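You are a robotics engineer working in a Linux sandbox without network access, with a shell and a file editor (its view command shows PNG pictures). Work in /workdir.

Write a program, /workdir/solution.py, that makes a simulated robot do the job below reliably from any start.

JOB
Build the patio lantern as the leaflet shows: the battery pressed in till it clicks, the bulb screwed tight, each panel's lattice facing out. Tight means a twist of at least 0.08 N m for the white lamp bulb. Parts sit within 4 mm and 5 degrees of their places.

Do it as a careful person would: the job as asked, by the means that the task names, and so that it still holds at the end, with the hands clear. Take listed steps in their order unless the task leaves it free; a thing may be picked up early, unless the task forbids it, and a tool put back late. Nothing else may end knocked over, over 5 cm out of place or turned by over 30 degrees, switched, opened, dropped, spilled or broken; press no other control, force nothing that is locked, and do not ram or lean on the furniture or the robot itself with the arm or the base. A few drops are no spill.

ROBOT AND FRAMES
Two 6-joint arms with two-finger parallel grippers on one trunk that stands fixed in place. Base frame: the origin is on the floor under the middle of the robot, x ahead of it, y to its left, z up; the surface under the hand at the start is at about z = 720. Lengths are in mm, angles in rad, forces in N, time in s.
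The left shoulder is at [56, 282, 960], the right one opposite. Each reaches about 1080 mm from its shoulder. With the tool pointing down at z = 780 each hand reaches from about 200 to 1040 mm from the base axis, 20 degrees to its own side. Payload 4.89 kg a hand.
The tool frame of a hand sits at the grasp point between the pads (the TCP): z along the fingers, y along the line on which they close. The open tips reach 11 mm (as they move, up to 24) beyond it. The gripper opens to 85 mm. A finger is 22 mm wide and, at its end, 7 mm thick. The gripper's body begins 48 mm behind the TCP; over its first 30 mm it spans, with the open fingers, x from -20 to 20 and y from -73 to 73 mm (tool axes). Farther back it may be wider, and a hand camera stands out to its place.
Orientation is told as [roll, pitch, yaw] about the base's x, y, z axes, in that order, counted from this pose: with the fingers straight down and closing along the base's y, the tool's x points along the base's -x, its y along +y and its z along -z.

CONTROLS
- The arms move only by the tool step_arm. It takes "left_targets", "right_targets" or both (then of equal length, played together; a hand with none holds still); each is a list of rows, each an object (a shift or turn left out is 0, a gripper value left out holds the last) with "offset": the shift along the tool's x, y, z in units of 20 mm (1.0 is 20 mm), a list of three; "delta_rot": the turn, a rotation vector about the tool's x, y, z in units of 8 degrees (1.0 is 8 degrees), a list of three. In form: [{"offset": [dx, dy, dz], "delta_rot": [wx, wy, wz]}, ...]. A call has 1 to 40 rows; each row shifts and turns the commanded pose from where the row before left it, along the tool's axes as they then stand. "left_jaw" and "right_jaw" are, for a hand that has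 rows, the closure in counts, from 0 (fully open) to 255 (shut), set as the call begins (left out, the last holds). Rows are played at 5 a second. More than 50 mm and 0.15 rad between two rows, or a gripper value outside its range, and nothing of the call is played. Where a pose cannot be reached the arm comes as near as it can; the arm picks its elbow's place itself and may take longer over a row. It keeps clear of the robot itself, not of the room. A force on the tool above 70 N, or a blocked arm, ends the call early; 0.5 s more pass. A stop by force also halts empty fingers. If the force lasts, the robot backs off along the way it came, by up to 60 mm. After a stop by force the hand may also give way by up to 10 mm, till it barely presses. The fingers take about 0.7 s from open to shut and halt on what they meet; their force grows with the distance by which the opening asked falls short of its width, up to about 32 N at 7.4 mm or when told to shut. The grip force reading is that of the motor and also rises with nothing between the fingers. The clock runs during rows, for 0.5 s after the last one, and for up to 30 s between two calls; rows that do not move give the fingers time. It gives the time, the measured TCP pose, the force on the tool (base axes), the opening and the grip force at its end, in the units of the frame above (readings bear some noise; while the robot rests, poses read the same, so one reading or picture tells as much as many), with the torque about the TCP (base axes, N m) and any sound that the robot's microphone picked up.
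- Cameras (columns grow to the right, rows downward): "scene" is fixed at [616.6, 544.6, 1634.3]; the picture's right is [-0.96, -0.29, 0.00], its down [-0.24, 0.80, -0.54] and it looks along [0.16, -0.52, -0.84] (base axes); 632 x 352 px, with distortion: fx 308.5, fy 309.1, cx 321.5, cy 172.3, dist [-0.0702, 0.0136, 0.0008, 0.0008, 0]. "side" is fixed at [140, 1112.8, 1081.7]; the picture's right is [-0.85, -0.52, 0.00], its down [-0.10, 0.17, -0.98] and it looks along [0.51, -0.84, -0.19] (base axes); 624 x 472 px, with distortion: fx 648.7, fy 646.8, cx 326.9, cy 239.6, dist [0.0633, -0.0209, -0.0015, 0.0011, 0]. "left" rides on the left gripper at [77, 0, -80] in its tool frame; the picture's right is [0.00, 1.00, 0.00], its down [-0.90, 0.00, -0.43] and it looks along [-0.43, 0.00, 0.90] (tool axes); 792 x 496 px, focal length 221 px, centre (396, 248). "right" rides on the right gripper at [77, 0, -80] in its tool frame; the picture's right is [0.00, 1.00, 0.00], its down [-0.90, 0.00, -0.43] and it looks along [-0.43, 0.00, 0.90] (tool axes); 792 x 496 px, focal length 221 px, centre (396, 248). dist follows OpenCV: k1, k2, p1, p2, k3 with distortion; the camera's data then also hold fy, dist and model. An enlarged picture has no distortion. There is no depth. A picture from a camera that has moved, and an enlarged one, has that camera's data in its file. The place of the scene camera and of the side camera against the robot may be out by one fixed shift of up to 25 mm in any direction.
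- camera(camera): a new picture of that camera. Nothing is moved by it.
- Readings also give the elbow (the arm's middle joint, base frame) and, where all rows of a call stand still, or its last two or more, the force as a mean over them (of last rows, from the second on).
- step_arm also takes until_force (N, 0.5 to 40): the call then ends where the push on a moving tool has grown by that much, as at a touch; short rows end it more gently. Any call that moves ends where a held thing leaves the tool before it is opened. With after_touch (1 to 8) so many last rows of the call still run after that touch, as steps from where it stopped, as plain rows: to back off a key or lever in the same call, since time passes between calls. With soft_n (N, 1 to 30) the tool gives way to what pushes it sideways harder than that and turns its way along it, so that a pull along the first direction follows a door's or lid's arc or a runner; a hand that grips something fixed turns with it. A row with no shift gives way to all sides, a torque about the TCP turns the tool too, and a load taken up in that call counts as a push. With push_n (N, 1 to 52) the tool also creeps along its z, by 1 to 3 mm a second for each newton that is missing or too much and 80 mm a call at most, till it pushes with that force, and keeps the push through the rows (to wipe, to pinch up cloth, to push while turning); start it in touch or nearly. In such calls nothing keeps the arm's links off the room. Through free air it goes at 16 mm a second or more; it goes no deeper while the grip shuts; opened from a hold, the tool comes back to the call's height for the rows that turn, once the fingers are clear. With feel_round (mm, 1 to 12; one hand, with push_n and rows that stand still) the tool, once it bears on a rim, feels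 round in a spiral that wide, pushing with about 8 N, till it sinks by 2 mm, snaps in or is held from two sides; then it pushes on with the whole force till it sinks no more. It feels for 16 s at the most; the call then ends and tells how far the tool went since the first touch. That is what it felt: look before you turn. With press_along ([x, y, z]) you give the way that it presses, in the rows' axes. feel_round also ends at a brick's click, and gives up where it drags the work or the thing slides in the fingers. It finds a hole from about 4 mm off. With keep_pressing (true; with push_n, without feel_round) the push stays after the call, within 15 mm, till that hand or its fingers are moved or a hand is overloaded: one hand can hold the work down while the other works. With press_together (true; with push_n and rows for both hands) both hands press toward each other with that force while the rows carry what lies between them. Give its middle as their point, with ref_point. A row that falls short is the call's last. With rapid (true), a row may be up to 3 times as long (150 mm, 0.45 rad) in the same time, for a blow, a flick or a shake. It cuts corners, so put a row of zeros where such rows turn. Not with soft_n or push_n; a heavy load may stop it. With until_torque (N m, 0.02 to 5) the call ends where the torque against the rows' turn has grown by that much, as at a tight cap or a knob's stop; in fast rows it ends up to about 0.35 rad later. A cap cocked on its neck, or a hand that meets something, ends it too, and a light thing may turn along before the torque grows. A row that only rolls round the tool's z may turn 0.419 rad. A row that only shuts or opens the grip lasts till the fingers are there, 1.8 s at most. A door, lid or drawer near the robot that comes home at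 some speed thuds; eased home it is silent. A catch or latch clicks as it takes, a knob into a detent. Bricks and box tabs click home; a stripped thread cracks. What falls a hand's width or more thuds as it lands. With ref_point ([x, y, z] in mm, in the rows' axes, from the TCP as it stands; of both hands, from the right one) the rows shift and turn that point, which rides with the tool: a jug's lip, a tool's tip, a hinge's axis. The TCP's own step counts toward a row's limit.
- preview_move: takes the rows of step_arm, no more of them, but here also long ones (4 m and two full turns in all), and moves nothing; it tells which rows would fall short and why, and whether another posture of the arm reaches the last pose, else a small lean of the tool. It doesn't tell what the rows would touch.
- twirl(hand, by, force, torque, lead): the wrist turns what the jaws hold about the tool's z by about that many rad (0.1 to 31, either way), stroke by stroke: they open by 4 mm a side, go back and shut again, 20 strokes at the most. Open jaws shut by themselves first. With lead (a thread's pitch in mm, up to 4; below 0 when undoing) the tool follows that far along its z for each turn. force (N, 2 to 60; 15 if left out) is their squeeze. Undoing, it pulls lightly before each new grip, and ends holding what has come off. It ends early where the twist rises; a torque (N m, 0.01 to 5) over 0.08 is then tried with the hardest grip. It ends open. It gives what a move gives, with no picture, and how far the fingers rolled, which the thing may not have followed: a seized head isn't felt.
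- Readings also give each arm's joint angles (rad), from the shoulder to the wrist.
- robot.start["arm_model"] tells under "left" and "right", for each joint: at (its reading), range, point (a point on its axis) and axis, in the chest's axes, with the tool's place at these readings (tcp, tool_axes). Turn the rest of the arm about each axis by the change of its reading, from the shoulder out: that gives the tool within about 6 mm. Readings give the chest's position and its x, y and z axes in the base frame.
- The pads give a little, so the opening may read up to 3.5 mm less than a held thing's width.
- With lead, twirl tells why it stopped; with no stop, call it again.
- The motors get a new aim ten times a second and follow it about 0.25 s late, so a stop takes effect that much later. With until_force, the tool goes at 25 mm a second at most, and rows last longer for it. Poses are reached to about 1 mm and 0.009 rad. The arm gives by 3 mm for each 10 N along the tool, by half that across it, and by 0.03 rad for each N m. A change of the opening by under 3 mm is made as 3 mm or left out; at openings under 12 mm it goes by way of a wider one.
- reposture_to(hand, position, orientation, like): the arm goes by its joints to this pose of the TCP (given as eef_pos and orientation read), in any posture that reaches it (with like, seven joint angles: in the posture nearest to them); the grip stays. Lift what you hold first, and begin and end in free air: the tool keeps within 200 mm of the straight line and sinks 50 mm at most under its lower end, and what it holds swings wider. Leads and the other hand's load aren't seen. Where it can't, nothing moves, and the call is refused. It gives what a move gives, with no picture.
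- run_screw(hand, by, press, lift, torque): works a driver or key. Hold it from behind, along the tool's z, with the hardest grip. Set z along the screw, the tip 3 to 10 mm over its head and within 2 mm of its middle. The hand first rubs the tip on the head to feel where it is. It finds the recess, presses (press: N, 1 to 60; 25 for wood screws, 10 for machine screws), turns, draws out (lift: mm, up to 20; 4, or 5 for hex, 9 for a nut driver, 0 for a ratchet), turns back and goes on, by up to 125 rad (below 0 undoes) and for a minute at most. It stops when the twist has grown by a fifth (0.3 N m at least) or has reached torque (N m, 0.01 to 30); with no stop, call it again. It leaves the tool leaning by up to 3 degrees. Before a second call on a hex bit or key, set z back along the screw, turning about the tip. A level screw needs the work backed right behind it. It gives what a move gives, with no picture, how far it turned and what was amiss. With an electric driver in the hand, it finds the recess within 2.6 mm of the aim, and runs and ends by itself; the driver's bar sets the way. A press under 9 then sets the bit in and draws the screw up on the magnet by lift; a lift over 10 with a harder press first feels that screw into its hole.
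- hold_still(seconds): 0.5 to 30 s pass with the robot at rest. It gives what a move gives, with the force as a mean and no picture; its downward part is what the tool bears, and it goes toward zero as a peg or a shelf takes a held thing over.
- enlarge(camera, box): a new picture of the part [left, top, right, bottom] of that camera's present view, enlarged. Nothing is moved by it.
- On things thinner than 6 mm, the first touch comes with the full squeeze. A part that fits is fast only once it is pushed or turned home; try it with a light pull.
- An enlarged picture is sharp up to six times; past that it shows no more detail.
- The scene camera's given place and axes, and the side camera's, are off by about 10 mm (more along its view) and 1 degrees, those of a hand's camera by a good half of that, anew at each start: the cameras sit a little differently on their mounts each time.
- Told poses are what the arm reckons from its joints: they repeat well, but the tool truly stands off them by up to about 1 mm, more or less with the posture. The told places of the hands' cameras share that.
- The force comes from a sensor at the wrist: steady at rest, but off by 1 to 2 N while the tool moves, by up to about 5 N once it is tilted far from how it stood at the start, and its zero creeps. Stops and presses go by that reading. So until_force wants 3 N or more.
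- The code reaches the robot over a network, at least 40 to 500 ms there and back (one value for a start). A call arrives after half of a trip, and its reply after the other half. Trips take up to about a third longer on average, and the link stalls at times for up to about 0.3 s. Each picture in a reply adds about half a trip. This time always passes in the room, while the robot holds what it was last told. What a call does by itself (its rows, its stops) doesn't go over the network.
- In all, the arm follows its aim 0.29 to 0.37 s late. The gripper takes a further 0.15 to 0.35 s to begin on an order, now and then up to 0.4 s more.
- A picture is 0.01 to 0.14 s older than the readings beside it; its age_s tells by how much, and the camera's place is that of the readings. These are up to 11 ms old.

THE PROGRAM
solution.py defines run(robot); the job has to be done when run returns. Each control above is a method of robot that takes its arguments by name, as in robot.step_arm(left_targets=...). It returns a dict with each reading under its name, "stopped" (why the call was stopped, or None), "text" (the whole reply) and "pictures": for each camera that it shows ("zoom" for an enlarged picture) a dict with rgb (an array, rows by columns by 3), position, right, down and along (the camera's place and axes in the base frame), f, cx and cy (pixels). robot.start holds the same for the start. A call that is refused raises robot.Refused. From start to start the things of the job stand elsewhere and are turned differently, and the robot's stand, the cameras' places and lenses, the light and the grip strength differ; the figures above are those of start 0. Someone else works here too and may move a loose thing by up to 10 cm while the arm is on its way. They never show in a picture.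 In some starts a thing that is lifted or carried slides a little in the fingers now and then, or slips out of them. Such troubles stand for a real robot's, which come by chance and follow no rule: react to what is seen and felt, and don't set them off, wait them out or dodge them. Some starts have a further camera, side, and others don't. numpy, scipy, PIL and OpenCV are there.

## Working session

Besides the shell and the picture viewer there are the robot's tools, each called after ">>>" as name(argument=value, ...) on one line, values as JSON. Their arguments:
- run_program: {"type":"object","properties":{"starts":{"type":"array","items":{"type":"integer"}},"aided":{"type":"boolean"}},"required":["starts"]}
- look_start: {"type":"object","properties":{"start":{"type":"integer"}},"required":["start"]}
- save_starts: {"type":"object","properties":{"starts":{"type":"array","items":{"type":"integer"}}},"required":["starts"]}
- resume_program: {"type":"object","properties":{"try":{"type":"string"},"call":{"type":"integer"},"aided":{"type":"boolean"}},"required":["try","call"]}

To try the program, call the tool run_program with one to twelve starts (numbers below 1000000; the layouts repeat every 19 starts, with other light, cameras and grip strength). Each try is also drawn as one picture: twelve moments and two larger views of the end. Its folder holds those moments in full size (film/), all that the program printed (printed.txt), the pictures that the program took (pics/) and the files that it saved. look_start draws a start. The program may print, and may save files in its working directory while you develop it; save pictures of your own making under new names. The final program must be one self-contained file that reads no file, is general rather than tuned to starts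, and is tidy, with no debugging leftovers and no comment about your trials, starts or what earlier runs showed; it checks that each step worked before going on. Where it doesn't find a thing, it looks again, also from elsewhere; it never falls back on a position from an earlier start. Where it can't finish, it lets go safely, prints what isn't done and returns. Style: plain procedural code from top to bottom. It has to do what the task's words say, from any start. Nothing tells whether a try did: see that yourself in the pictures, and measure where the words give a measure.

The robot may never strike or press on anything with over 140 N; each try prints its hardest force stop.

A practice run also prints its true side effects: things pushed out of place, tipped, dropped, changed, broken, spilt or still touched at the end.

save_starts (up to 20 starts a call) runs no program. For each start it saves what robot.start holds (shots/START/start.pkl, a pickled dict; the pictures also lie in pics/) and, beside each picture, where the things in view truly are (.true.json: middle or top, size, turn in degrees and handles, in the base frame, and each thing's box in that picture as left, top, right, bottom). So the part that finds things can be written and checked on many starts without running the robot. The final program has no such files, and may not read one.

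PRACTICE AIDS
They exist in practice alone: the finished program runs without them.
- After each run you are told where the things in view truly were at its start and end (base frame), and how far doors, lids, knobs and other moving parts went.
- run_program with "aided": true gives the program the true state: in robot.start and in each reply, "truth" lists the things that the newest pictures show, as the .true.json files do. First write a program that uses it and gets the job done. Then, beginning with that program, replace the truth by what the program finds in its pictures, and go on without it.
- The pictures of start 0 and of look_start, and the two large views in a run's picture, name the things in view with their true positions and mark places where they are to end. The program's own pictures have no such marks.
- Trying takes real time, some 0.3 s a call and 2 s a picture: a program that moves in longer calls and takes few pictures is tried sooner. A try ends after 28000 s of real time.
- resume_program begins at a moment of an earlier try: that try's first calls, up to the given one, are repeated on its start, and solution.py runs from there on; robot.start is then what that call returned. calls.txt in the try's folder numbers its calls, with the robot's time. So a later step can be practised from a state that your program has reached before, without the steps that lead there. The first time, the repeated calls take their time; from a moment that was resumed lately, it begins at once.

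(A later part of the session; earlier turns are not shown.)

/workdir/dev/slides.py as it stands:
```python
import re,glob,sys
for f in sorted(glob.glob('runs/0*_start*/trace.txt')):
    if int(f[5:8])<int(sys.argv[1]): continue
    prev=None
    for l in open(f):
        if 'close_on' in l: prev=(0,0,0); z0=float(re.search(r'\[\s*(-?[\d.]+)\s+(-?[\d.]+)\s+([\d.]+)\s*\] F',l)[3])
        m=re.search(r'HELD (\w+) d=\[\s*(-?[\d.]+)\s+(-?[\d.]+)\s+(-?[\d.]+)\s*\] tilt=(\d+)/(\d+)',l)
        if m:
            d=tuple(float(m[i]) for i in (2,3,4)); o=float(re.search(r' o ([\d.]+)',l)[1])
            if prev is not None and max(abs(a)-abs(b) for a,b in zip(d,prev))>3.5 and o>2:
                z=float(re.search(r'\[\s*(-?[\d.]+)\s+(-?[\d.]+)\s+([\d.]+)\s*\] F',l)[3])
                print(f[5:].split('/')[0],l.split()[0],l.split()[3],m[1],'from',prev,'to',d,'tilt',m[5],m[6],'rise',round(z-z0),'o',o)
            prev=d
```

>>> run_program(starts=[74,75,76,77,78,79,80,81,82,83,84,85], aided=true)

```text
start 74: the program ran to its end; ended at 926 s after 431 calls; force stops 0; side effects: none; picture: runs/027_start74/film.png
truly, at the start (base frame, mm): lantern base middle [845.0, -20.0, 743.0], turned -6.0 degrees; grooved post middle [891.0, -185.0, 808.0], turned -70.0 degrees; grooved post middle [913.0, -243.0, 808.0], turned -70.0 degrees; grooved post middle [934.0, -301.0, 808.0], turned -70.0 degrees; grooved post middle [956.0, -360.0, 808.0], turned -70.0 degrees; lattice panel middle [878.0, 394.0, 797.0], turned -15.0 degrees; lattice panel middle [863.0, 336.0, 797.0], turned -15.0 degrees; lattice panel middle [847.0, 278.0, 797.0], turned -15.0 degrees; lattice panel middle [831.0, 221.0, 797.0], turned -15.0 degrees; lantern roof middle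 [704.0, -333.0, 748.0], turned 24.0 degrees; green battery pack middle [623.0, 161.0, 731.0], turned 1.0 degrees; white lamp bulb middle [631.0, 57.0, 738.0], turned 129.0 degrees; post holder middle [923.0, -272.0, 737.0], turned 20.0 degrees
truly, at the end (base frame, mm): lantern base middle [759.0, 24.0, 743.0], turned -2.0 degrees; grooved post middle [699.0, -32.0, 812.0], turned -90.0 degrees; grooved post middle [702.0, 84.0, 812.0], turned -2.0 degrees; grooved post middle [816.0, -35.0, 812.0], turned -2.0 degrees; grooved post middle [819.0, 81.0, 812.0], turned -92.0 degrees; lattice panel middle [817.0, 22.0, 819.0], turned 89.0 degrees; lattice panel middle [760.0, 82.0, 819.0], turned 179.0 degrees; lattice panel middle [758.0, -34.0, 819.0], turned -2.0 degrees; lattice panel middle [700.0, 26.0, 819.0], turned -92.0 degrees; lantern roof middle [759.0, 24.0, 907.0], turned -2.0 degrees; green battery pack middle [758.0, -8.0, 752.0], turned -2.0 degrees; white lamp bulb middle [759.0, 36.0, 793.0], turned 123.0 degrees
The lantern is built.

start 75: the program ran to its end; ended at 1032 s after 451 calls; force stops 0; side effects: none; picture: runs/027_start75/film.png
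truly, at the start (base frame, mm): lantern base middle [790.0, 2.0, 743.0], turned -155.0 degrees; grooved post middle [852.0, -229.0, 808.0], turned -64.0 degrees; grooved post middle [879.0, -284.0, 808.0], turned -64.0 degrees; grooved post middle [906.0, -340.0, 808.0], turned -64.0 degrees; grooved post middle [933.0, -396.0, 808.0], turned -64.0 degrees; lattice panel middle [834.0, 370.0, 797.0], turned 11.0 degrees; lattice panel middle [846.0, 311.0, 797.0], turned 11.0 degrees; lattice panel middle [857.0, 252.0, 797.0], turned 11.0 degrees; lattice panel middle [868.0, 193.0, 797.0], turned 11.0 degrees; lantern roof middle [683.0, -308.0, 748.0], turned -109.0 degrees; green battery pack middle [621.0, 231.0, 731.0], turned 156.0 degrees; white lamp bulb middle [622.0, 18.0, 738.0], turned -150.0 degrees; post holder middle [893.0, -312.0, 737.0], turned 26.0 degrees
truly, at the end (base frame, mm): lantern base middle [762.0, 0.0, 743.0], turned -155.0 degrees; grooved post middle [684.0, 28.0, 812.0], turned -64.0 degrees; grooved post middle [734.0, -77.0, 812.0], turned -65.0 degrees; grooved post middle [789.0, 78.0, 812.0], turned 25.0 degrees; grooved post middle [839.0, -27.0, 812.0], turned -64.0 degrees; lattice panel middle [815.0, 25.0, 819.0], turned 116.0 degrees; lattice panel middle [787.0, -52.0, 819.0], turned 25.0 degrees; lattice panel middle [736.0, 53.0, 819.0], turned -155.0 degrees; lattice panel middle [709.0, -24.0, 819.0], turned -64.0 degrees; lantern roof middle [762.0, 0.0, 907.0], turned -64.0 degrees; green battery pack middle [748.0, 29.0, 752.0], turned -154.0 degrees; white lamp bulb middle [767.0, -11.0, 793.0], turned 151.0 degrees
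The lantern is built.

start 76: the program ran to its end; ended at 915 s after 464 calls; force stops 0; side effects: none; picture: runs/027_start76/film.png
truly, at the start (base frame, mm): lantern base middle [859.0, 39.0, 743.0], turned -154.0 degrees; grooved post middle [924.0, -146.0, 808.0], turned -98.0 degrees; grooved post middle [915.0, -208.0, 808.0], turned -98.0 degrees; grooved post middle [906.0, -269.0, 808.0], turned -98.0 degrees; grooved post middle [897.0, -330.0, 808.0], turned -98.0 degrees; lattice panel middle [929.0, 429.0, 797.0], turned -21.0 degrees; lattice panel middle [908.0, 373.0, 797.0], turned -21.0 degrees; lattice panel middle [886.0, 316.0, 797.0], turned -21.0 degrees; lattice panel middle [865.0, 260.0, 797.0], turned -21.0 degrees; lantern roof middle [689.0, -293.0, 748.0], turned 5.0 degrees; green battery pack middle [652.0, 397.0, 731.0], turned 61.0 degrees; white lamp bulb middle [627.0, 47.0, 738.0], turned -59.0 degrees; panel holder middle [898.0, 348.0, 734.0], turned -21.0 degrees
truly, at the end (base frame, mm): lantern base middle [773.0, 71.0, 743.0], turned -158.0 degrees; grooved post middle [697.0, 102.0, 812.0], turned -68.0 degrees; grooved post middle [741.0, -5.0, 812.0], turned -68.0 degrees; grooved post middle [804.0, 147.0, 812.0], turned -158.0 degrees; grooved post middle [848.0, 39.0, 812.0], turned -157.0 degrees; lattice panel middle [826.0, 93.0, 819.0], turned 113.0 degrees; lattice panel middle [795.0, 18.0, 819.0], turned 23.0 degrees; lattice panel middle [750.0, 124.0, 819.0], turned -158.0 degrees; lattice panel middle [718.0, 49.0, 819.0], turned -68.0 degrees; lantern roof middle [773.0, 70.0, 907.0], turned 22.0 degrees; green battery pack middle [761.0, 100.0, 752.0], turned 23.0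 degrees; white lamp bulb middle [778.0, 60.0, 793.0], turned -42.0 degrees
The lantern is built.

start 77: the program ran to its end; ended at 1016 s after 432 calls; force stops 0; side effects: none; picture: runs/027_start77/film.png
truly, at the start (base frame, mm): lantern base middle [711.0, 26.0, 743.0], turned 26.0 degrees; grooved post middle [888.0, -105.0, 808.0], turned -85.0 degrees; grooved post middle [894.0, -166.0, 808.0], turned -85.0 degrees; grooved post middle [899.0, -228.0, 808.0], turned -85.0 degrees; grooved post middle [905.0, -290.0, 808.0], turned -85.0 degrees; lattice panel middle [912.0, 309.0, 797.0], turned 0.0 degrees; lattice panel middle [912.0, 249.0, 797.0], turned 0.0 degrees; lattice panel middle [911.0, 189.0, 797.0], turned 0.0 degrees; lattice panel middle [911.0, 129.0, 797.0], turned 0.0 degrees; lantern roof middle [707.0, -349.0, 748.0], turned 106.0 degrees; green battery pack middle [661.0, 282.0, 731.0], turned -152.0 degrees; white lamp bulb middle [767.0, 482.0, 738.0], turned 110.0 degrees; post holder middle [897.0, -197.0, 737.0], turned 5.0 degrees
truly, at the end (base frame, mm): lantern base middle [711.0, 26.0, 743.0], turned 25.0 degrees; grooved post middle [634.0, 53.0, 812.0], turned -65.0 degrees; grooved post middle [683.0, -51.0, 812.0], turned -155.0 degrees; grooved post middle [738.0, 103.0, 812.0], turned -64.0 degrees; grooved post middle [788.0, -2.0, 812.0], turned -64.0 degrees; lattice panel middle [763.0, 51.0, 819.0], turned 115.0 degrees; lattice panel middle [735.0, -27.0, 820.0], turned 25.0 degrees; lattice panel middle [685.0, 78.0, 820.0], turned -155.0 degrees; lattice panel middle [658.0, 1.0, 819.0], turned -65.0 degrees; lantern roof middle [710.0, 24.0, 907.0], turned 116.0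 degrees; green battery pack middle [725.0, -3.0, 752.0], turned -155.0 degrees; white lamp bulb middle [706.0, 37.0, 793.0], turned 140.0 degrees
The lantern is built.

start 78: the program ran to its end; ended at 934 s after 470 calls; force stops 0; side effects: none; picture: runs/027_start78/film.png
truly, at the start (base frame, mm): lantern base middle [770.0, 17.0, 743.0], turned -91.0 degrees; grooved post middle [926.0, -168.0, 808.0], turned -83.0 degrees; grooved post middle [934.0, -230.0, 808.0], turned -83.0 degrees; grooved post middle [942.0, -291.0, 808.0], turned -83.0 degrees; grooved post middle [950.0, -353.0, 808.0], turned -83.0 degrees; lattice panel middle [908.0, 364.0, 797.0], turned -21.0 degrees; lattice panel middle [886.0, 308.0, 797.0], turned -21.0 degrees; lattice panel middle [864.0, 252.0, 797.0], turned -21.0 degrees; lattice panel middle [842.0, 196.0, 797.0], turned -21.0 degrees; lantern roof middle [742.0, -308.0, 748.0], turned -60.0 degrees; green battery pack middle [626.0, -42.0, 731.0], turned -123.0 degrees; white lamp bulb middle [928.0, 35.0, 738.0], turned -106.0 degrees; panel holder middle [877.0, 284.0, 734.0], turned -21.0 degrees
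truly, at the end (base frame, mm): lantern base middle [742.0, 17.0, 743.0], turned -88.0 degrees; grooved post middle [682.0, 73.0, 812.0], turned -89.0 degrees; grooved post middle [686.0, -43.0, 812.0], turned -89.0 degrees; grooved post middle [798.0, 76.0, 812.0], turned -89.0 degrees; grooved post middle [801.0, -39.0, 812.0], turned -88.0 degrees; lattice panel middle [800.0, 18.0, 819.0], turned 92.0 degrees; lattice panel middle [743.0, -41.0, 819.0], turned 1.0 degrees; lattice panel middle [740.0, 75.0, 819.0], turned -179.0 degrees; lattice panel middle [684.0, 16.0, 819.0], turned -88.0 degrees; lantern roof middle [742.0, 16.0, 907.0], turned 1.0 degrees; green battery pack middle [710.0, 16.0, 752.0], turned -88.0 degrees; white lamp bulb middle [754.0, 17.0, 793.0], turned -17.0 degrees
The lantern is built.

start 79: the program ran to its end; ended at 922 s after 463 calls; force stops 0; side effects: none; picture: runs/027_start79/film.png
truly, at the start (base frame, mm): lantern base middle [754.0, 47.0, 743.0], turned 86.0 degrees; grooved post middle [857.0, -158.0, 808.0], turned -81.0 degrees; grooved post middle [867.0, -220.0, 808.0], turned -81.0 degrees; grooved post middle [876.0, -281.0, 808.0], turned -81.0 degrees; grooved post middle [885.0, -342.0, 808.0], turned -81.0 degrees; lattice panel middle [880.0, 432.0, 797.0], turned -4.0 degrees; lattice panel middle [876.0, 372.0, 797.0], turned -4.0 degrees; lattice panel middle [872.0, 312.0, 797.0], turned -4.0 degrees; lattice panel middle [868.0, 252.0, 797.0], turned -4.0 degrees; lantern roof middle [675.0, -254.0, 748.0], turned -112.0 degrees; green battery pack middle [705.0, 482.0, 731.0], turned -21.0 degrees; white lamp bulb middle [745.0, 398.0, 738.0], turned -50.0 degrees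; panel holder middle [874.0, 346.0, 734.0], turned -4.0 degrees; post holder middle [871.0, -250.0, 737.0], turned 9.0 degrees
truly, at the end (base frame, mm): lantern base middle [752.0, 34.0, 743.0], turned 90.0 degrees; grooved post middle [693.0, -23.0, 812.0], turned -90.0 degrees; grooved post middle [694.0, 93.0, 812.0], turned -1.0 degrees; grooved post middle [810.0, -25.0, 812.0], turned 0.0 degrees; grooved post middle [810.0, 92.0, 812.0], turned -1.0 degrees; lattice panel middle [810.0, 34.0, 819.0], turned 90.0 degrees; lattice panel middle [753.0, 93.0, 819.0], turned 180.0 degrees; lattice panel middle [751.0, -24.0, 819.0], turned 0.0 degrees; lattice panel middle [693.0, 35.0, 819.0], turned -90.0 degrees; lantern roof middle [752.0, 34.0, 907.0], turned -91.0 degrees; green battery pack middle [784.0, 34.0, 752.0], turned -91.0 degrees; white lamp bulb middle [740.0, 34.0, 793.0], turned -106.0 degrees
The lantern is built.

start 80: the program ran to its end; ended at 1053 s after 461 calls; force stops 0; side effects: none; picture: runs/027_start80/film.png
truly, at the start (base frame, mm): lantern base middle [738.0, -57.0, 743.0], turned -50.0 degrees; grooved post middle [854.0, -225.0, 808.0], turned -96.0 degrees; grooved post middle [847.0, -286.0, 808.0], turned -96.0 degrees; grooved post middle [840.0, -348.0, 808.0], turned -96.0 degrees; grooved post middle [833.0, -410.0, 808.0], turned -96.0 degrees; lattice panel middle [764.0, 353.0, 797.0], turned -22.0 degrees; lattice panel middle [741.0, 297.0, 797.0], turned -22.0 degrees; lattice panel middle [719.0, 242.0, 797.0], turned -22.0 degrees; lattice panel middle [696.0, 186.0, 797.0], turned -22.0 degrees; lantern roof middle [666.0, -390.0, 748.0], turned -28.0 degrees;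 green battery pack middle [561.0, 281.0, 731.0], turned -29.0 degrees; white lamp bulb middle [683.0, 104.0, 738.0], turned 72.0 degrees; panel holder middle [731.0, 273.0, 734.0], turned -22.0 degrees; post holder middle [843.0, -317.0, 737.0], turned -6.0 degrees
truly, at the end (base frame, mm): lantern base middle [710.0, -31.0, 743.0], turned -48.0 degrees; grooved post middle [628.0, -26.0, 812.0], turned -48.0 degrees; grooved post middle [705.0, -114.0, 812.0], turned -139.0 degrees; grooved post middle [715.0, 51.0, 812.0], turned -138.0 degrees; grooved post middle [792.0, -36.0, 812.0], turned -48.0 degrees; lattice panel middle [753.0, 7.0, 819.0], turned 131.0 degrees; lattice panel middle [749.0, -75.0, 819.0], turned 41.0 degrees; lattice panel middle [672.0, 13.0, 819.0], turned -139.0 degrees; lattice panel middle [667.0, -70.0, 820.0], turned -49.0 degrees; lantern roof middle [710.0, -31.0, 907.0], turned 41.0 degrees; green battery pack middle [686.0, -52.0, 752.0], turned 131.0 degrees; white lamp bulb middle [719.0, -23.0, 793.0], turned 140.0 degrees
The lantern is built.

start 81: the program ran to its end; ended at 995 s after 491 calls; force stops 0; side effects: none; picture: runs/027_start81/film.png
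truly, at the start (base frame, mm): lantern base middle [679.0, -66.0, 743.0], turned -81.0 degrees; grooved post middle [893.0, -254.0, 808.0], turned -79.0 degrees; grooved post middle [905.0, -314.0, 808.0], turned -79.0 degrees; grooved post middle [917.0, -375.0, 808.0], turned -79.0 degrees; grooved post middle [929.0, -436.0, 808.0], turned -79.0 degrees; lattice panel middle [695.0, 296.0, 797.0], turned 23.0 degrees; lattice panel middle [719.0, 240.0, 797.0], turned 23.0 degrees; lattice panel middle [742.0, 185.0, 797.0], turned 23.0 degrees; lattice panel middle [765.0, 130.0, 797.0], turned 23.0 degrees; lantern roof middle [712.0, -454.0, 748.0], turned 81.0 degrees; green battery pack middle [935.0, 193.0, 731.0], turned 35.0 degrees; white lamp bulb middle [890.0, -135.0, 738.0], turned -132.0 degrees; panel holder middle [729.0, 216.0, 734.0], turned 23.0 degrees
truly, at the end (base frame, mm): lantern base middle [679.0, -67.0, 743.0], turned -82.0 degrees; grooved post middle [613.0, -17.0, 812.0], turned -81.0 degrees; grooved post middle [630.0, -133.0, 812.0], turned 8.0 degrees; grooved post middle [728.0, -1.0, 812.0], turned 7.0 degrees; grooved post middle [745.0, -116.0, 812.0], turned 8.0 degrees; lattice panel middle [736.0, -59.0, 819.0], turned 98.0 degrees; lattice panel middle [688.0, -124.0, 819.0], turned 8.0 degrees; lattice panel middle [671.0, -9.0, 819.0], turned -172.0 degrees; lattice panel middle [621.0, -75.0, 819.0], turned -82.0 degrees; lantern roof middle [679.0, -67.0, 907.0], turned 98.0 degrees; green battery pack middle [647.0, -71.0, 752.0], turned -82.0 degrees; white lamp bulb middle [691.0, -65.0, 793.0], turned -154.0 degrees
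The lantern is built.

start 82: the program ran to its end; ended at 940 s after 436 calls; force stops 0; side effects: none; picture: runs/027_start82/film.png
truly, at the start (base frame, mm): lantern base middle [735.0, 74.0, 743.0], turned -171.0 degrees; grooved post middle [840.0, -83.0, 808.0], turned -67.0 degrees; grooved post middle [864.0, -140.0, 808.0], turned -67.0 degrees; grooved post middle [889.0, -197.0, 808.0], turned -67.0 degrees; grooved post middle [913.0, -254.0, 808.0], turned -67.0 degrees; lattice panel middle [815.0, 436.0, 797.0], turned 10.0 degrees; lattice panel middle [825.0, 377.0, 797.0], turned 10.0 degrees; lattice panel middle [836.0, 318.0, 797.0], turned 10.0 degrees; lattice panel middle [847.0, 259.0, 797.0], turned 10.0 degrees; lantern roof middle [679.0, -215.0, 748.0], turned -94.0 degrees; green battery pack middle [636.0, 481.0, 731.0], turned 43.0 degrees; white lamp bulb middle [585.0, 248.0, 738.0], turned 14.0 degrees; panel holder middle [830.0, 352.0, 734.0], turned 10.0 degrees; post holder middle [877.0, -169.0, 737.0], turned 23.0 degrees
truly, at the end (base frame, mm): lantern base middle [735.0, 75.0, 743.0], turned -174.0 degrees; grooved post middle [671.0, 127.0, 812.0], turned -84.0 degrees; grooved post middle [682.0, 12.0, 812.0], turned 6.0 degrees; grooved post middle [787.0, 139.0, 812.0], turned 6.0 degrees; grooved post middle [799.0, 23.0, 812.0], turned 6.0 degrees; lattice panel middle [793.0, 80.0, 819.0], turned 96.0 degrees; lattice panel middle [740.0, 17.0, 819.0], turned 5.0 degrees; lattice panel middle [729.0, 133.0, 819.0], turned -174.0 degrees; lattice panel middle [677.0, 70.0, 819.0], turned -84.0 degrees; lantern roof middle [735.0, 75.0, 907.0], turned -84.0 degrees; green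 battery pack middle [731.0, 107.0, 752.0], turned 5.0 degrees; white lamp bulb middle [736.0, 63.0, 793.0], turned -28.0 degrees
The lantern is built.

start 83: the program ran to its end; ended at 1087 s after 451 calls; force stops 0; side effects: none; picture: runs/027_start83/film.png
truly, at the start (base frame, mm): lantern base middle [799.0, 32.0, 743.0], turned 75.0 degrees; grooved post middle [793.0, -128.0, 808.0], turned -89.0 degrees; grooved post middle [795.0, -190.0, 808.0], turned -89.0 degrees; grooved post middle [796.0, -252.0, 808.0], turned -89.0 degrees; grooved post middle [798.0, -314.0, 808.0], turned -89.0 degrees; lattice panel middle [727.0, 389.0, 797.0], turned 15.0 degrees; lattice panel middle [743.0, 331.0, 797.0], turned 15.0 degrees; lattice panel middle [758.0, 273.0, 797.0], turned 15.0 degrees; lattice panel middle [774.0, 215.0, 797.0], turned 15.0 degrees; lantern roof middle [636.0, -300.0, 748.0], turned -103.0 degrees; green battery pack middle [579.0, 300.0, 731.0], turned -33.0 degrees; white lamp bulb middle [582.0, 420.0, 738.0], turned 61.0 degrees; panel holder middle [749.0, 306.0, 734.0], turned 15.0 degrees; post holder middle [796.0, -221.0, 737.0], turned 1.0 degrees; leaflet middle [1021.0, 38.0, 853.0], turned -91.0 degrees
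truly, at the end (base frame, mm): lantern base middle [742.0, 32.0, 743.0], turned 91.0 degrees; grooved post middle [683.0, 89.0, 812.0], turned -89.0 degrees; grooved post middle [685.0, -27.0, 812.0], turned -91.0 degrees; grooved post middle [798.0, 91.0, 812.0], turned -89.0 degrees; grooved post middle [801.0, -26.0, 812.0], turned 1.0 degrees; lattice panel middle [800.0, 32.0, 819.0], turned 91.0 degrees; lattice panel middle [743.0, -27.0, 819.0], turned 1.0 degrees; lattice panel middle [740.0, 90.0, 819.0], turned -179.0 degrees; lattice panel middle [684.0, 31.0, 819.0], turned -89.0 degrees; lantern roof middle [741.0, 31.0, 907.0], turned -89.0 degrees; green battery pack middle [774.0, 32.0, 752.0], turned -89.0 degrees; white lamp bulb middle [730.0, 31.0, 793.0], turned 99.0 degrees
The lantern is built.

start 84: the program ran to its end; ended at 897 s after 459 calls; force stops 0; side effects: none; picture: runs/027_start84/film.png
truly, at the start (base frame, mm): lantern base middle [832.0, -62.0, 743.0], turned 81.0 degrees; grooved post middle [815.0, -276.0, 808.0], turned -69.0 degrees; grooved post middle [837.0, -334.0, 808.0], turned -69.0 degrees; grooved post middle [859.0, -392.0, 808.0], turned -69.0 degrees; grooved post middle [881.0, -450.0, 808.0], turned -69.0 degrees; lattice panel middle [805.0, 303.0, 797.0], turned -7.0 degrees; lattice panel middle [797.0, 244.0, 797.0], turned -7.0 degrees; lattice panel middle [789.0, 184.0, 797.0], turned -7.0 degrees; lattice panel middle [781.0, 125.0, 797.0], turned -7.0 degrees; lantern roof middle [638.0, -329.0, 748.0], turned -103.0 degrees; green battery pack middle [611.0, 243.0, 731.0], turned 144.0 degrees; white lamp bulb middle [633.0, 133.0, 738.0], turned 54.0 degrees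; panel holder middle [794.0, 218.0, 734.0], turned -7.0 degrees; post holder middle [848.0, -363.0, 737.0], turned 21.0 degrees
truly, at the end (base frame, mm): lantern base middle [729.0, -62.0, 743.0], turned 87.0 degrees; grooved post middle [668.0, -117.0, 812.0], turned -93.0 degrees; grooved post middle [674.0, -1.0, 812.0], turned -3.0 degrees; grooved post middle [784.0, -123.0, 812.0], turned -3.0 degrees; grooved post middle [790.0, -7.0, 812.0], turned -4.0 degrees; lattice panel middle [786.0, -66.0, 819.0], turned 87.0 degrees; lattice panel middle [732.0, -3.0, 819.0], turned 177.0 degrees; lattice panel middle [726.0, -120.0, 819.0], turned -3.0 degrees; lattice panel middle [671.0, -60.0, 820.0], turned -93.0 degrees; lantern roof middle [730.0, -63.0, 907.0], turned -93.0 degrees; green battery pack middle [761.0, -64.0, 752.0], turned 87.0 degrees; white lamp bulb middle [717.0, -61.0, 793.0], turned 123.0 degrees
The lantern is built.

start 85: the program ran to its end; ended at 1054 s after 502 calls; force stops 0; side effects: none; picture: runs/027_start85/film.png
truly, at the start (base frame, mm): lantern base middle [918.0, -27.0, 743.0], turned 161.0 degrees; grooved post middle [874.0, -212.0, 808.0], turned -69.0 degrees; grooved post middle [897.0, -270.0, 808.0], turned -69.0 degrees; grooved post middle [919.0, -328.0, 808.0], turned -69.0 degrees; grooved post middle [941.0, -386.0, 808.0], turned -69.0 degrees; lattice panel middle [864.0, 385.0, 797.0], turned 8.0 degrees; lattice panel middle [872.0, 326.0, 797.0], turned 8.0 degrees; lattice panel middle [880.0, 266.0, 797.0], turned 8.0 degrees; lattice panel middle [888.0, 207.0, 797.0], turned 8.0 degrees; lantern roof middle [687.0, -89.0, 748.0], turned 113.0 degrees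; green battery pack middle [660.0, 106.0, 731.0], turned -19.0 degrees; white lamp bulb middle [672.0, 332.0, 738.0], turned 118.0 degrees; post holder middle [908.0, -299.0, 737.0], turned 21.0 degrees; panel holder middle [876.0, 300.0, 734.0], turned 8.0 degrees
truly, at the end (base frame, mm): lantern base middle [751.0, 45.0, 743.0], turned 137.0 degrees; grooved post middle [668.0, 42.0, 812.0], turned -43.0 degrees; grooved post middle [748.0, 127.0, 812.0], turned -43.0 degrees; grooved post middle [753.0, -37.0, 812.0], turned -43.0 degrees; grooved post middle [832.0, 48.0, 812.0], turned 47.0 degrees; lattice panel middle [793.0, 6.0, 819.0], turned 47.0 degrees; lattice panel middle [790.0, 88.0, 819.0], turned 137.0 degrees; lattice panel middle [711.0, 3.0, 819.0], turned -43.0 degrees; lattice panel middle [708.0, 85.0, 819.0], turned -133.0 degrees; lantern roof middle [750.0, 44.0, 907.0], turned 137.0 degrees; green battery pack middle [772.0, 69.0, 752.0], turned -43.0 degrees; white lamp bulb middle [742.0, 36.0, 793.0], turned 150.0 degrees
The lantern is built.
```

```bash
cd /workdir && grep -H '>>>' runs/027_start*/trace.txt | grep -v 'is built' | sed 's/runs\///;s/\/trace.txt//' | cut -c1-110; python3 dev/slides.py 27 | cut -c1-150 | head -20; grep -h 'carry/travel' runs/027_start7[4-7]/trace.txt | grep 'HELD b' | cut -c1-150 | head -40
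```

```text
027_start75:>>> LOOSE panel 21
027_start75:>>> STOOD BACK False
027_start76:>>> LOOSE post 21
027_start76:>>> STOOD BACK True
027_start80:>>> LOOSE panel 12
027_start80:>>> STOOD BACK True
027_start81:>>> Setback: the roof is not where it was.
027_start82:>>> Setback: the roof slipped out of the fingers.
027_start84:>>> LOOSE post 14
027_start84:>>> STOOD BACK True
027_start85:>>> LOOSE post 13
027_start85:>>> STOOD BACK True
027_start75 357 pick_up/go/glide panel from (0, 0, 0) to (1.3, -0.3, 20.1) tilt 0 0 rise 50 o 4.4
027_start76 181 pick_up/go/glide post from (0, 0, 0) to (0.9, 0.1, 19.2) tilt 0 0 rise 49 o 20.1
027_start76 195 pick_up/go/glide post from (0, 0, 0) to (2.9, 0.7, 21.2) tilt 1 0 rise 50 o 20.1
027_start76 306 insert/carry/travel panel from (-0.3, -0.2, 0.3) to (0.6, 0.4, 4.3) tilt 0 0 rise 207 o 4.3
027_start79 304 insert/carry/travel panel from (0.8, -0.0, -0.6) to (0.3, -0.7, 5.7) tilt 1 0 rise 207 o 4.3
027_start79 445 insert/carry/travel roof from (-0.5, 0.9, -0.8) to (-0.4, 0.8, 4.5) tilt 0 0 rise 206 o 23.9
027_start80 295 stand_back/steer/glide panel from (0.3, -1.4, -0.2) to (0.2, -0.2, -12.6) tilt 3 0 rise 50 o 4.3
027_start82 333 insert/carry/travel panel from (1.1, -0.4, -0.5) to (0.7, 0.0, 5.4) tilt 0 0 rise 196 o 4.4
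027_start83 362 pick_up/go/glide panel from (0, 0, 0) to (0.3, -0.1, 3.7) tilt 0 1 rise 50 o 4.3
027_start83 434 insert/carry/travel roof from (0.4, -0.1, 0.1) to (0.3, 0.2, 4.8) tilt 0 0 rise 215 o 24.0
027_start84 198 pick_up/go/glide post from (0, 0, 0) to (0.0, 0.3, 12.3) tilt 1 0 rise 50 o 20.0
027_start84 373 insert/carry/travel panel from (0.0, 0.4, 0.3) to (0.1, -0.9, 6.0) tilt 1 1 rise 207 o 4.3
027_start84 406 insert/carry/travel panel from (-1.0, -0.5, -0.1) to (-1.1, -0.4, 5.6) tilt 0 0 rise 195 o 4.3
027_start85 277 pick_up/go/glide post from (0, 0, 0) to (-0.6, -0.0, 9.8) tilt 0 0 rise 50 o 19.9
027_start85 315 pick_up/go/glide post from (0, 0, 0) to (0.1, -0.6, 10.5) tilt 0 0 rise 50 o 19.9
027_start85 484 insert/carry/travel roof from (-0.1, -0.4, 0.1) to (0.4, -0.4, 7.1) tilt 0 0 rise 215 o 23.9
63 t=183 l set_down/carry/travel 1  [623.3  49.6 834.3] F [-0.2 -1.   0.4] o 36.1 HELD bulb d=[ 0.3 -0.6 -0.2] tilt=90/90 
64 t=190 l set_down/carry/travel 33  [645.5 339.  836.7] F [ 0.8  1.7 -0.6] o 36.1 HELD bulb d=[ 0.7  0.  -0.2] tilt=0/0 
65 t=193 l set_down/carry/travel 3 {'until_force': 15} [645.6 338.9 801. ] F [ 0.2  2.2 -0.5] o 36.1 HELD bulb d=[ 0.2 -0.7 -0.5] tilt=0/0 
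100 t=279 l set_down/carry/travel 2  [623.6 152.2 855. ] F [-0.2 -0.9  0.2] o 59.9 HELD battery d=[ 1.1 -0.1 -0.3] tilt=90/90 
101 t=287 l set_down/carry/travel 37  [698.5 493.7 853.9] F [ 1.   1.8 -2. ] o 59.9 HELD battery d=[ 0.9  0.1 -0.5] tilt=0/0 
102 t=291 l set_down/carry/travel 4 {'until_force': 15} [698.9 493.4 782. ] F [ 1.2  2.2 -0.7] o 59.9 HELD battery d=[ 1.1 -0.5  0.2] tilt=0/0 
121 t=326 l insert/carry/travel 1  [699.7 481.  825.3] F [-0.7 -0.1 -0.4] o 22.1 HELD battery d=[ 0.4 -0.5 -0.7] tilt=0/0 
122 t=329 l insert/carry/travel 15  [757.6  -8.4 829.1] F [ 0.1  0.5 -0.2] o 22.1 HELD battery d=[ 0.1 -1.   0.1] tilt=0/0 
149 t=372 l insert/carry/travel 1  [641.4 330.6 852.3] F [ 0.   1.  -0.4] o 35.3 HELD bulb d=[ 0.2 -1.  -0.3] tilt=0/0 
150 t=377 l insert/carry/travel 19  [760.3  35.5 860.1] F [-0.3  0.4 -0.5] o 35.3 HELD bulb d=[ 0.3 -0.3 -0.5] tilt=0/0 
64 t=197 r set_down/carry/travel 1  [629.4   7.7 835.2] F [-0.3 -0.6  0.1] o 36.1 HELD bulb d=[-0.2  0.9  0.6] tilt=90/90 
65 t=204 r set_down/carry/travel 31  [ 640.2 -109.7  840.3] F [ 0.7  3.2 -2.1] o 36.1 HELD bulb d=[-0.7  0.5  1. ] tilt=0/0 
66 t=207 r set_down/carry/travel 3 {'until_force': 15} [ 640.4 -109.9  803.7] F [ 0.3  3.6 -0.9] o 36.1 HELD bulb d=[-0.2  0.7  0.5] tilt=0/0 
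100 t=284 l set_down/carry/travel 1  [625.5 237.9 819.2] F [-0.7 -0.9  0.8] o 60.1 HELD battery d=[ 1.   0.1 -1. ] tilt=90/90 
101 t=292 l set_down/carry/travel 35  [669.7 194.7 818.2] F [-0.6  1.1 -1.2] o 60.1 HELD battery d=[ 0.6 -0.7 -0.6] tilt=0/0 
102 t=295 l set_down/carry/travel 3 {'until_force': 15} [669.8 195.2 782.3] F [-0.4  0.3 -2. ] o 60.1 HELD battery d=[ 0.8 -0.8 -0.1] tilt=0/0 
120 t=332 l insert/carry/travel 1  [669.7 208.  825.4] F [ 0.   0.  -0.5] o 22.0 HELD battery d=[ 2.2  0.2 -0.5] tilt=0/0 
121 t=334 l insert/carry/travel 7  [746.1  29.2 828.2] F [-0.1  0.2 -0.6] o 22.0 HELD battery d=[1.7 0.1 0.3] tilt=0/0 
155 t=396 r insert/carry/travel 1  [ 641.1 -120.9  852.8] F [ 0.4  0.3 -1.6] o 35.2 HELD bulb d=[ 0.3 -1.5 -0.3] tilt=0/0 
156 t=400 r insert/carry/travel 14  [769.2  -9.4 859.5] F [ 0.3  0.3 -1.7] o 35.2 HELD bulb d=[ 0.4 -1.4  0.4] tilt=0/0 
63 t=181 l set_down/carry/travel 1  [636.5  52.4 834. ] F [ 1.2 -0.4  0.1] o 36.0 HELD bulb d=[-0.3  0.8 -0.3] tilt=90/90 
64 t=188 l set_down/carry/travel 31  [670.9 229.5 838.6] F [2.8 2.5 3.3] o 36.0 HELD bulb d=[-0.2  0.8  0.2] tilt=0/0 
65 t=190 l set_down/carry/travel 3 {'until_force': 15} [671.  229.7 801.9] F [2.  2.3 4.3] o 36.0 HELD bulb d=[0.9 0.7 0.6] tilt=0/0 
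97 t=258 l set_down/carry/travel 1  [660.3 392.9 818.6] F [1.4 1.2 1.2] o 60.1 HELD battery d=[0.2 0.6 0.4] tilt=90/90 
98 t=265 l set_down/carry/travel 32  [692.3 431.5 817. ] F [-0.8 -2.7 -2.7] o 60.1 HELD battery d=[ 0.3  0.1 -0. ] tilt=0/0 
99 t=267 l set_down/carry/travel 3 {'until_force': 15} [692.9 431.3 781.3] F [ 0.  -2.7 -1.7] o 60.1 HELD battery d=[-0.2  0.5 -0.3] tilt=0/0 
117 t=300 l insert/carry/travel 2  [698.8 421.9 874.2] F [ 0.6 -0.3  0.1] o 22.0 HELD battery d=[ 0.1 -0.5  0.5] tilt=0/0 
118 t=303 l insert/carry/travel 11  [759.8  98.  862.9] F [0.2 0.1 0.1] o 22.0 HELD battery d=[ 0.1 -0.5  0.2] tilt=0/0 
119 t=305 l insert/carry/travel 3 {'until_force': 15} [760.3  98.4 827.5] F [-0.2 -0.5  0.4] o 22.0 HELD battery d=[-0.5 -0.2 -0.2] tilt=0/0 
155 t=348 l insert/carry/travel 1  [670.7 238.6 840.7] F [ 0.2 -0.2  0.6] o 35.3 HELD bulb d=[ 0.8 -0.6 -0.1] tilt=0/0 
156 t=350 l insert/carry/travel 10  [778.4  59.1 859.2] F [0.1 0.6 0.5] o 35.3 HELD bulb d=[ 0.3 -0.5 -0.6] tilt=0/0 
65 t=199 l set_down/carry/travel 1  [657.2 288.6 819. ] F [-1.8 -0.1 -0.7] o 59.9 HELD battery d=[ 1.4 -0.7 -1.1] tilt=90/90 
66 t=205 l set_down/carry/travel 26  [706.8 257.4 816.7] F [ 3.5  0.9 -0.8] o 59.9 HELD battery d=[ 1.2  0.2 -0.6] tilt=0/0 
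67 t=208 l set_down/carry/travel 3 {'until_force': 15} [706.5 257.5 780.7] F [ 3.6  0.6 -1. ] o 59.9 HELD battery d=[ 1.3 -0.4 -0.3] tilt=0/0 
87 t=250 l insert/carry/travel 1  [701.4 269.2 825.6] F [ 0.4 -0.2 -0.9] o 22.0 HELD battery d=[ 0.4 -0.1  0. ] tilt=1/1 
88 t=252 l insert/carry/travel 9  [724.9  -4.2 827.9] F [ 0.6  0.1 -1.1] o 22.0 HELD battery d=[-0.3  0.7  0.4] tilt=0/0 
114 t=303 l set_down/carry/travel 1  [757.2 479.  834.7] F [-0.2  0.8 -0.3] o 36.0 HELD bulb d=[ 0.6  0.9 -0.3] tilt=90/90 
115 t=310 l set_down/carry/travel 30  [700.4 280.8 838.4] F [-1.4  1.1  0.2] o 36.0 HELD bulb d=[ 0.7  0.4 -1.3] tilt=0/0 
116 t=313 l set_down/carry/travel 3 {'until_force': 15} [699.9 280.7 802.4] F [-0.6  0.8  0.2] o 36.0 HELD bulb d=[ 0.7 -0.1 -1.4] tilt=0/0 
136 t=352 l insert/carry/travel 1  [701.2 272.8 852.3] F [ 0.8 -0.1 -0.8] o 35.3 HELD bulb d=[ 0.3  1.2 -0.2] tilt=0/0 
```

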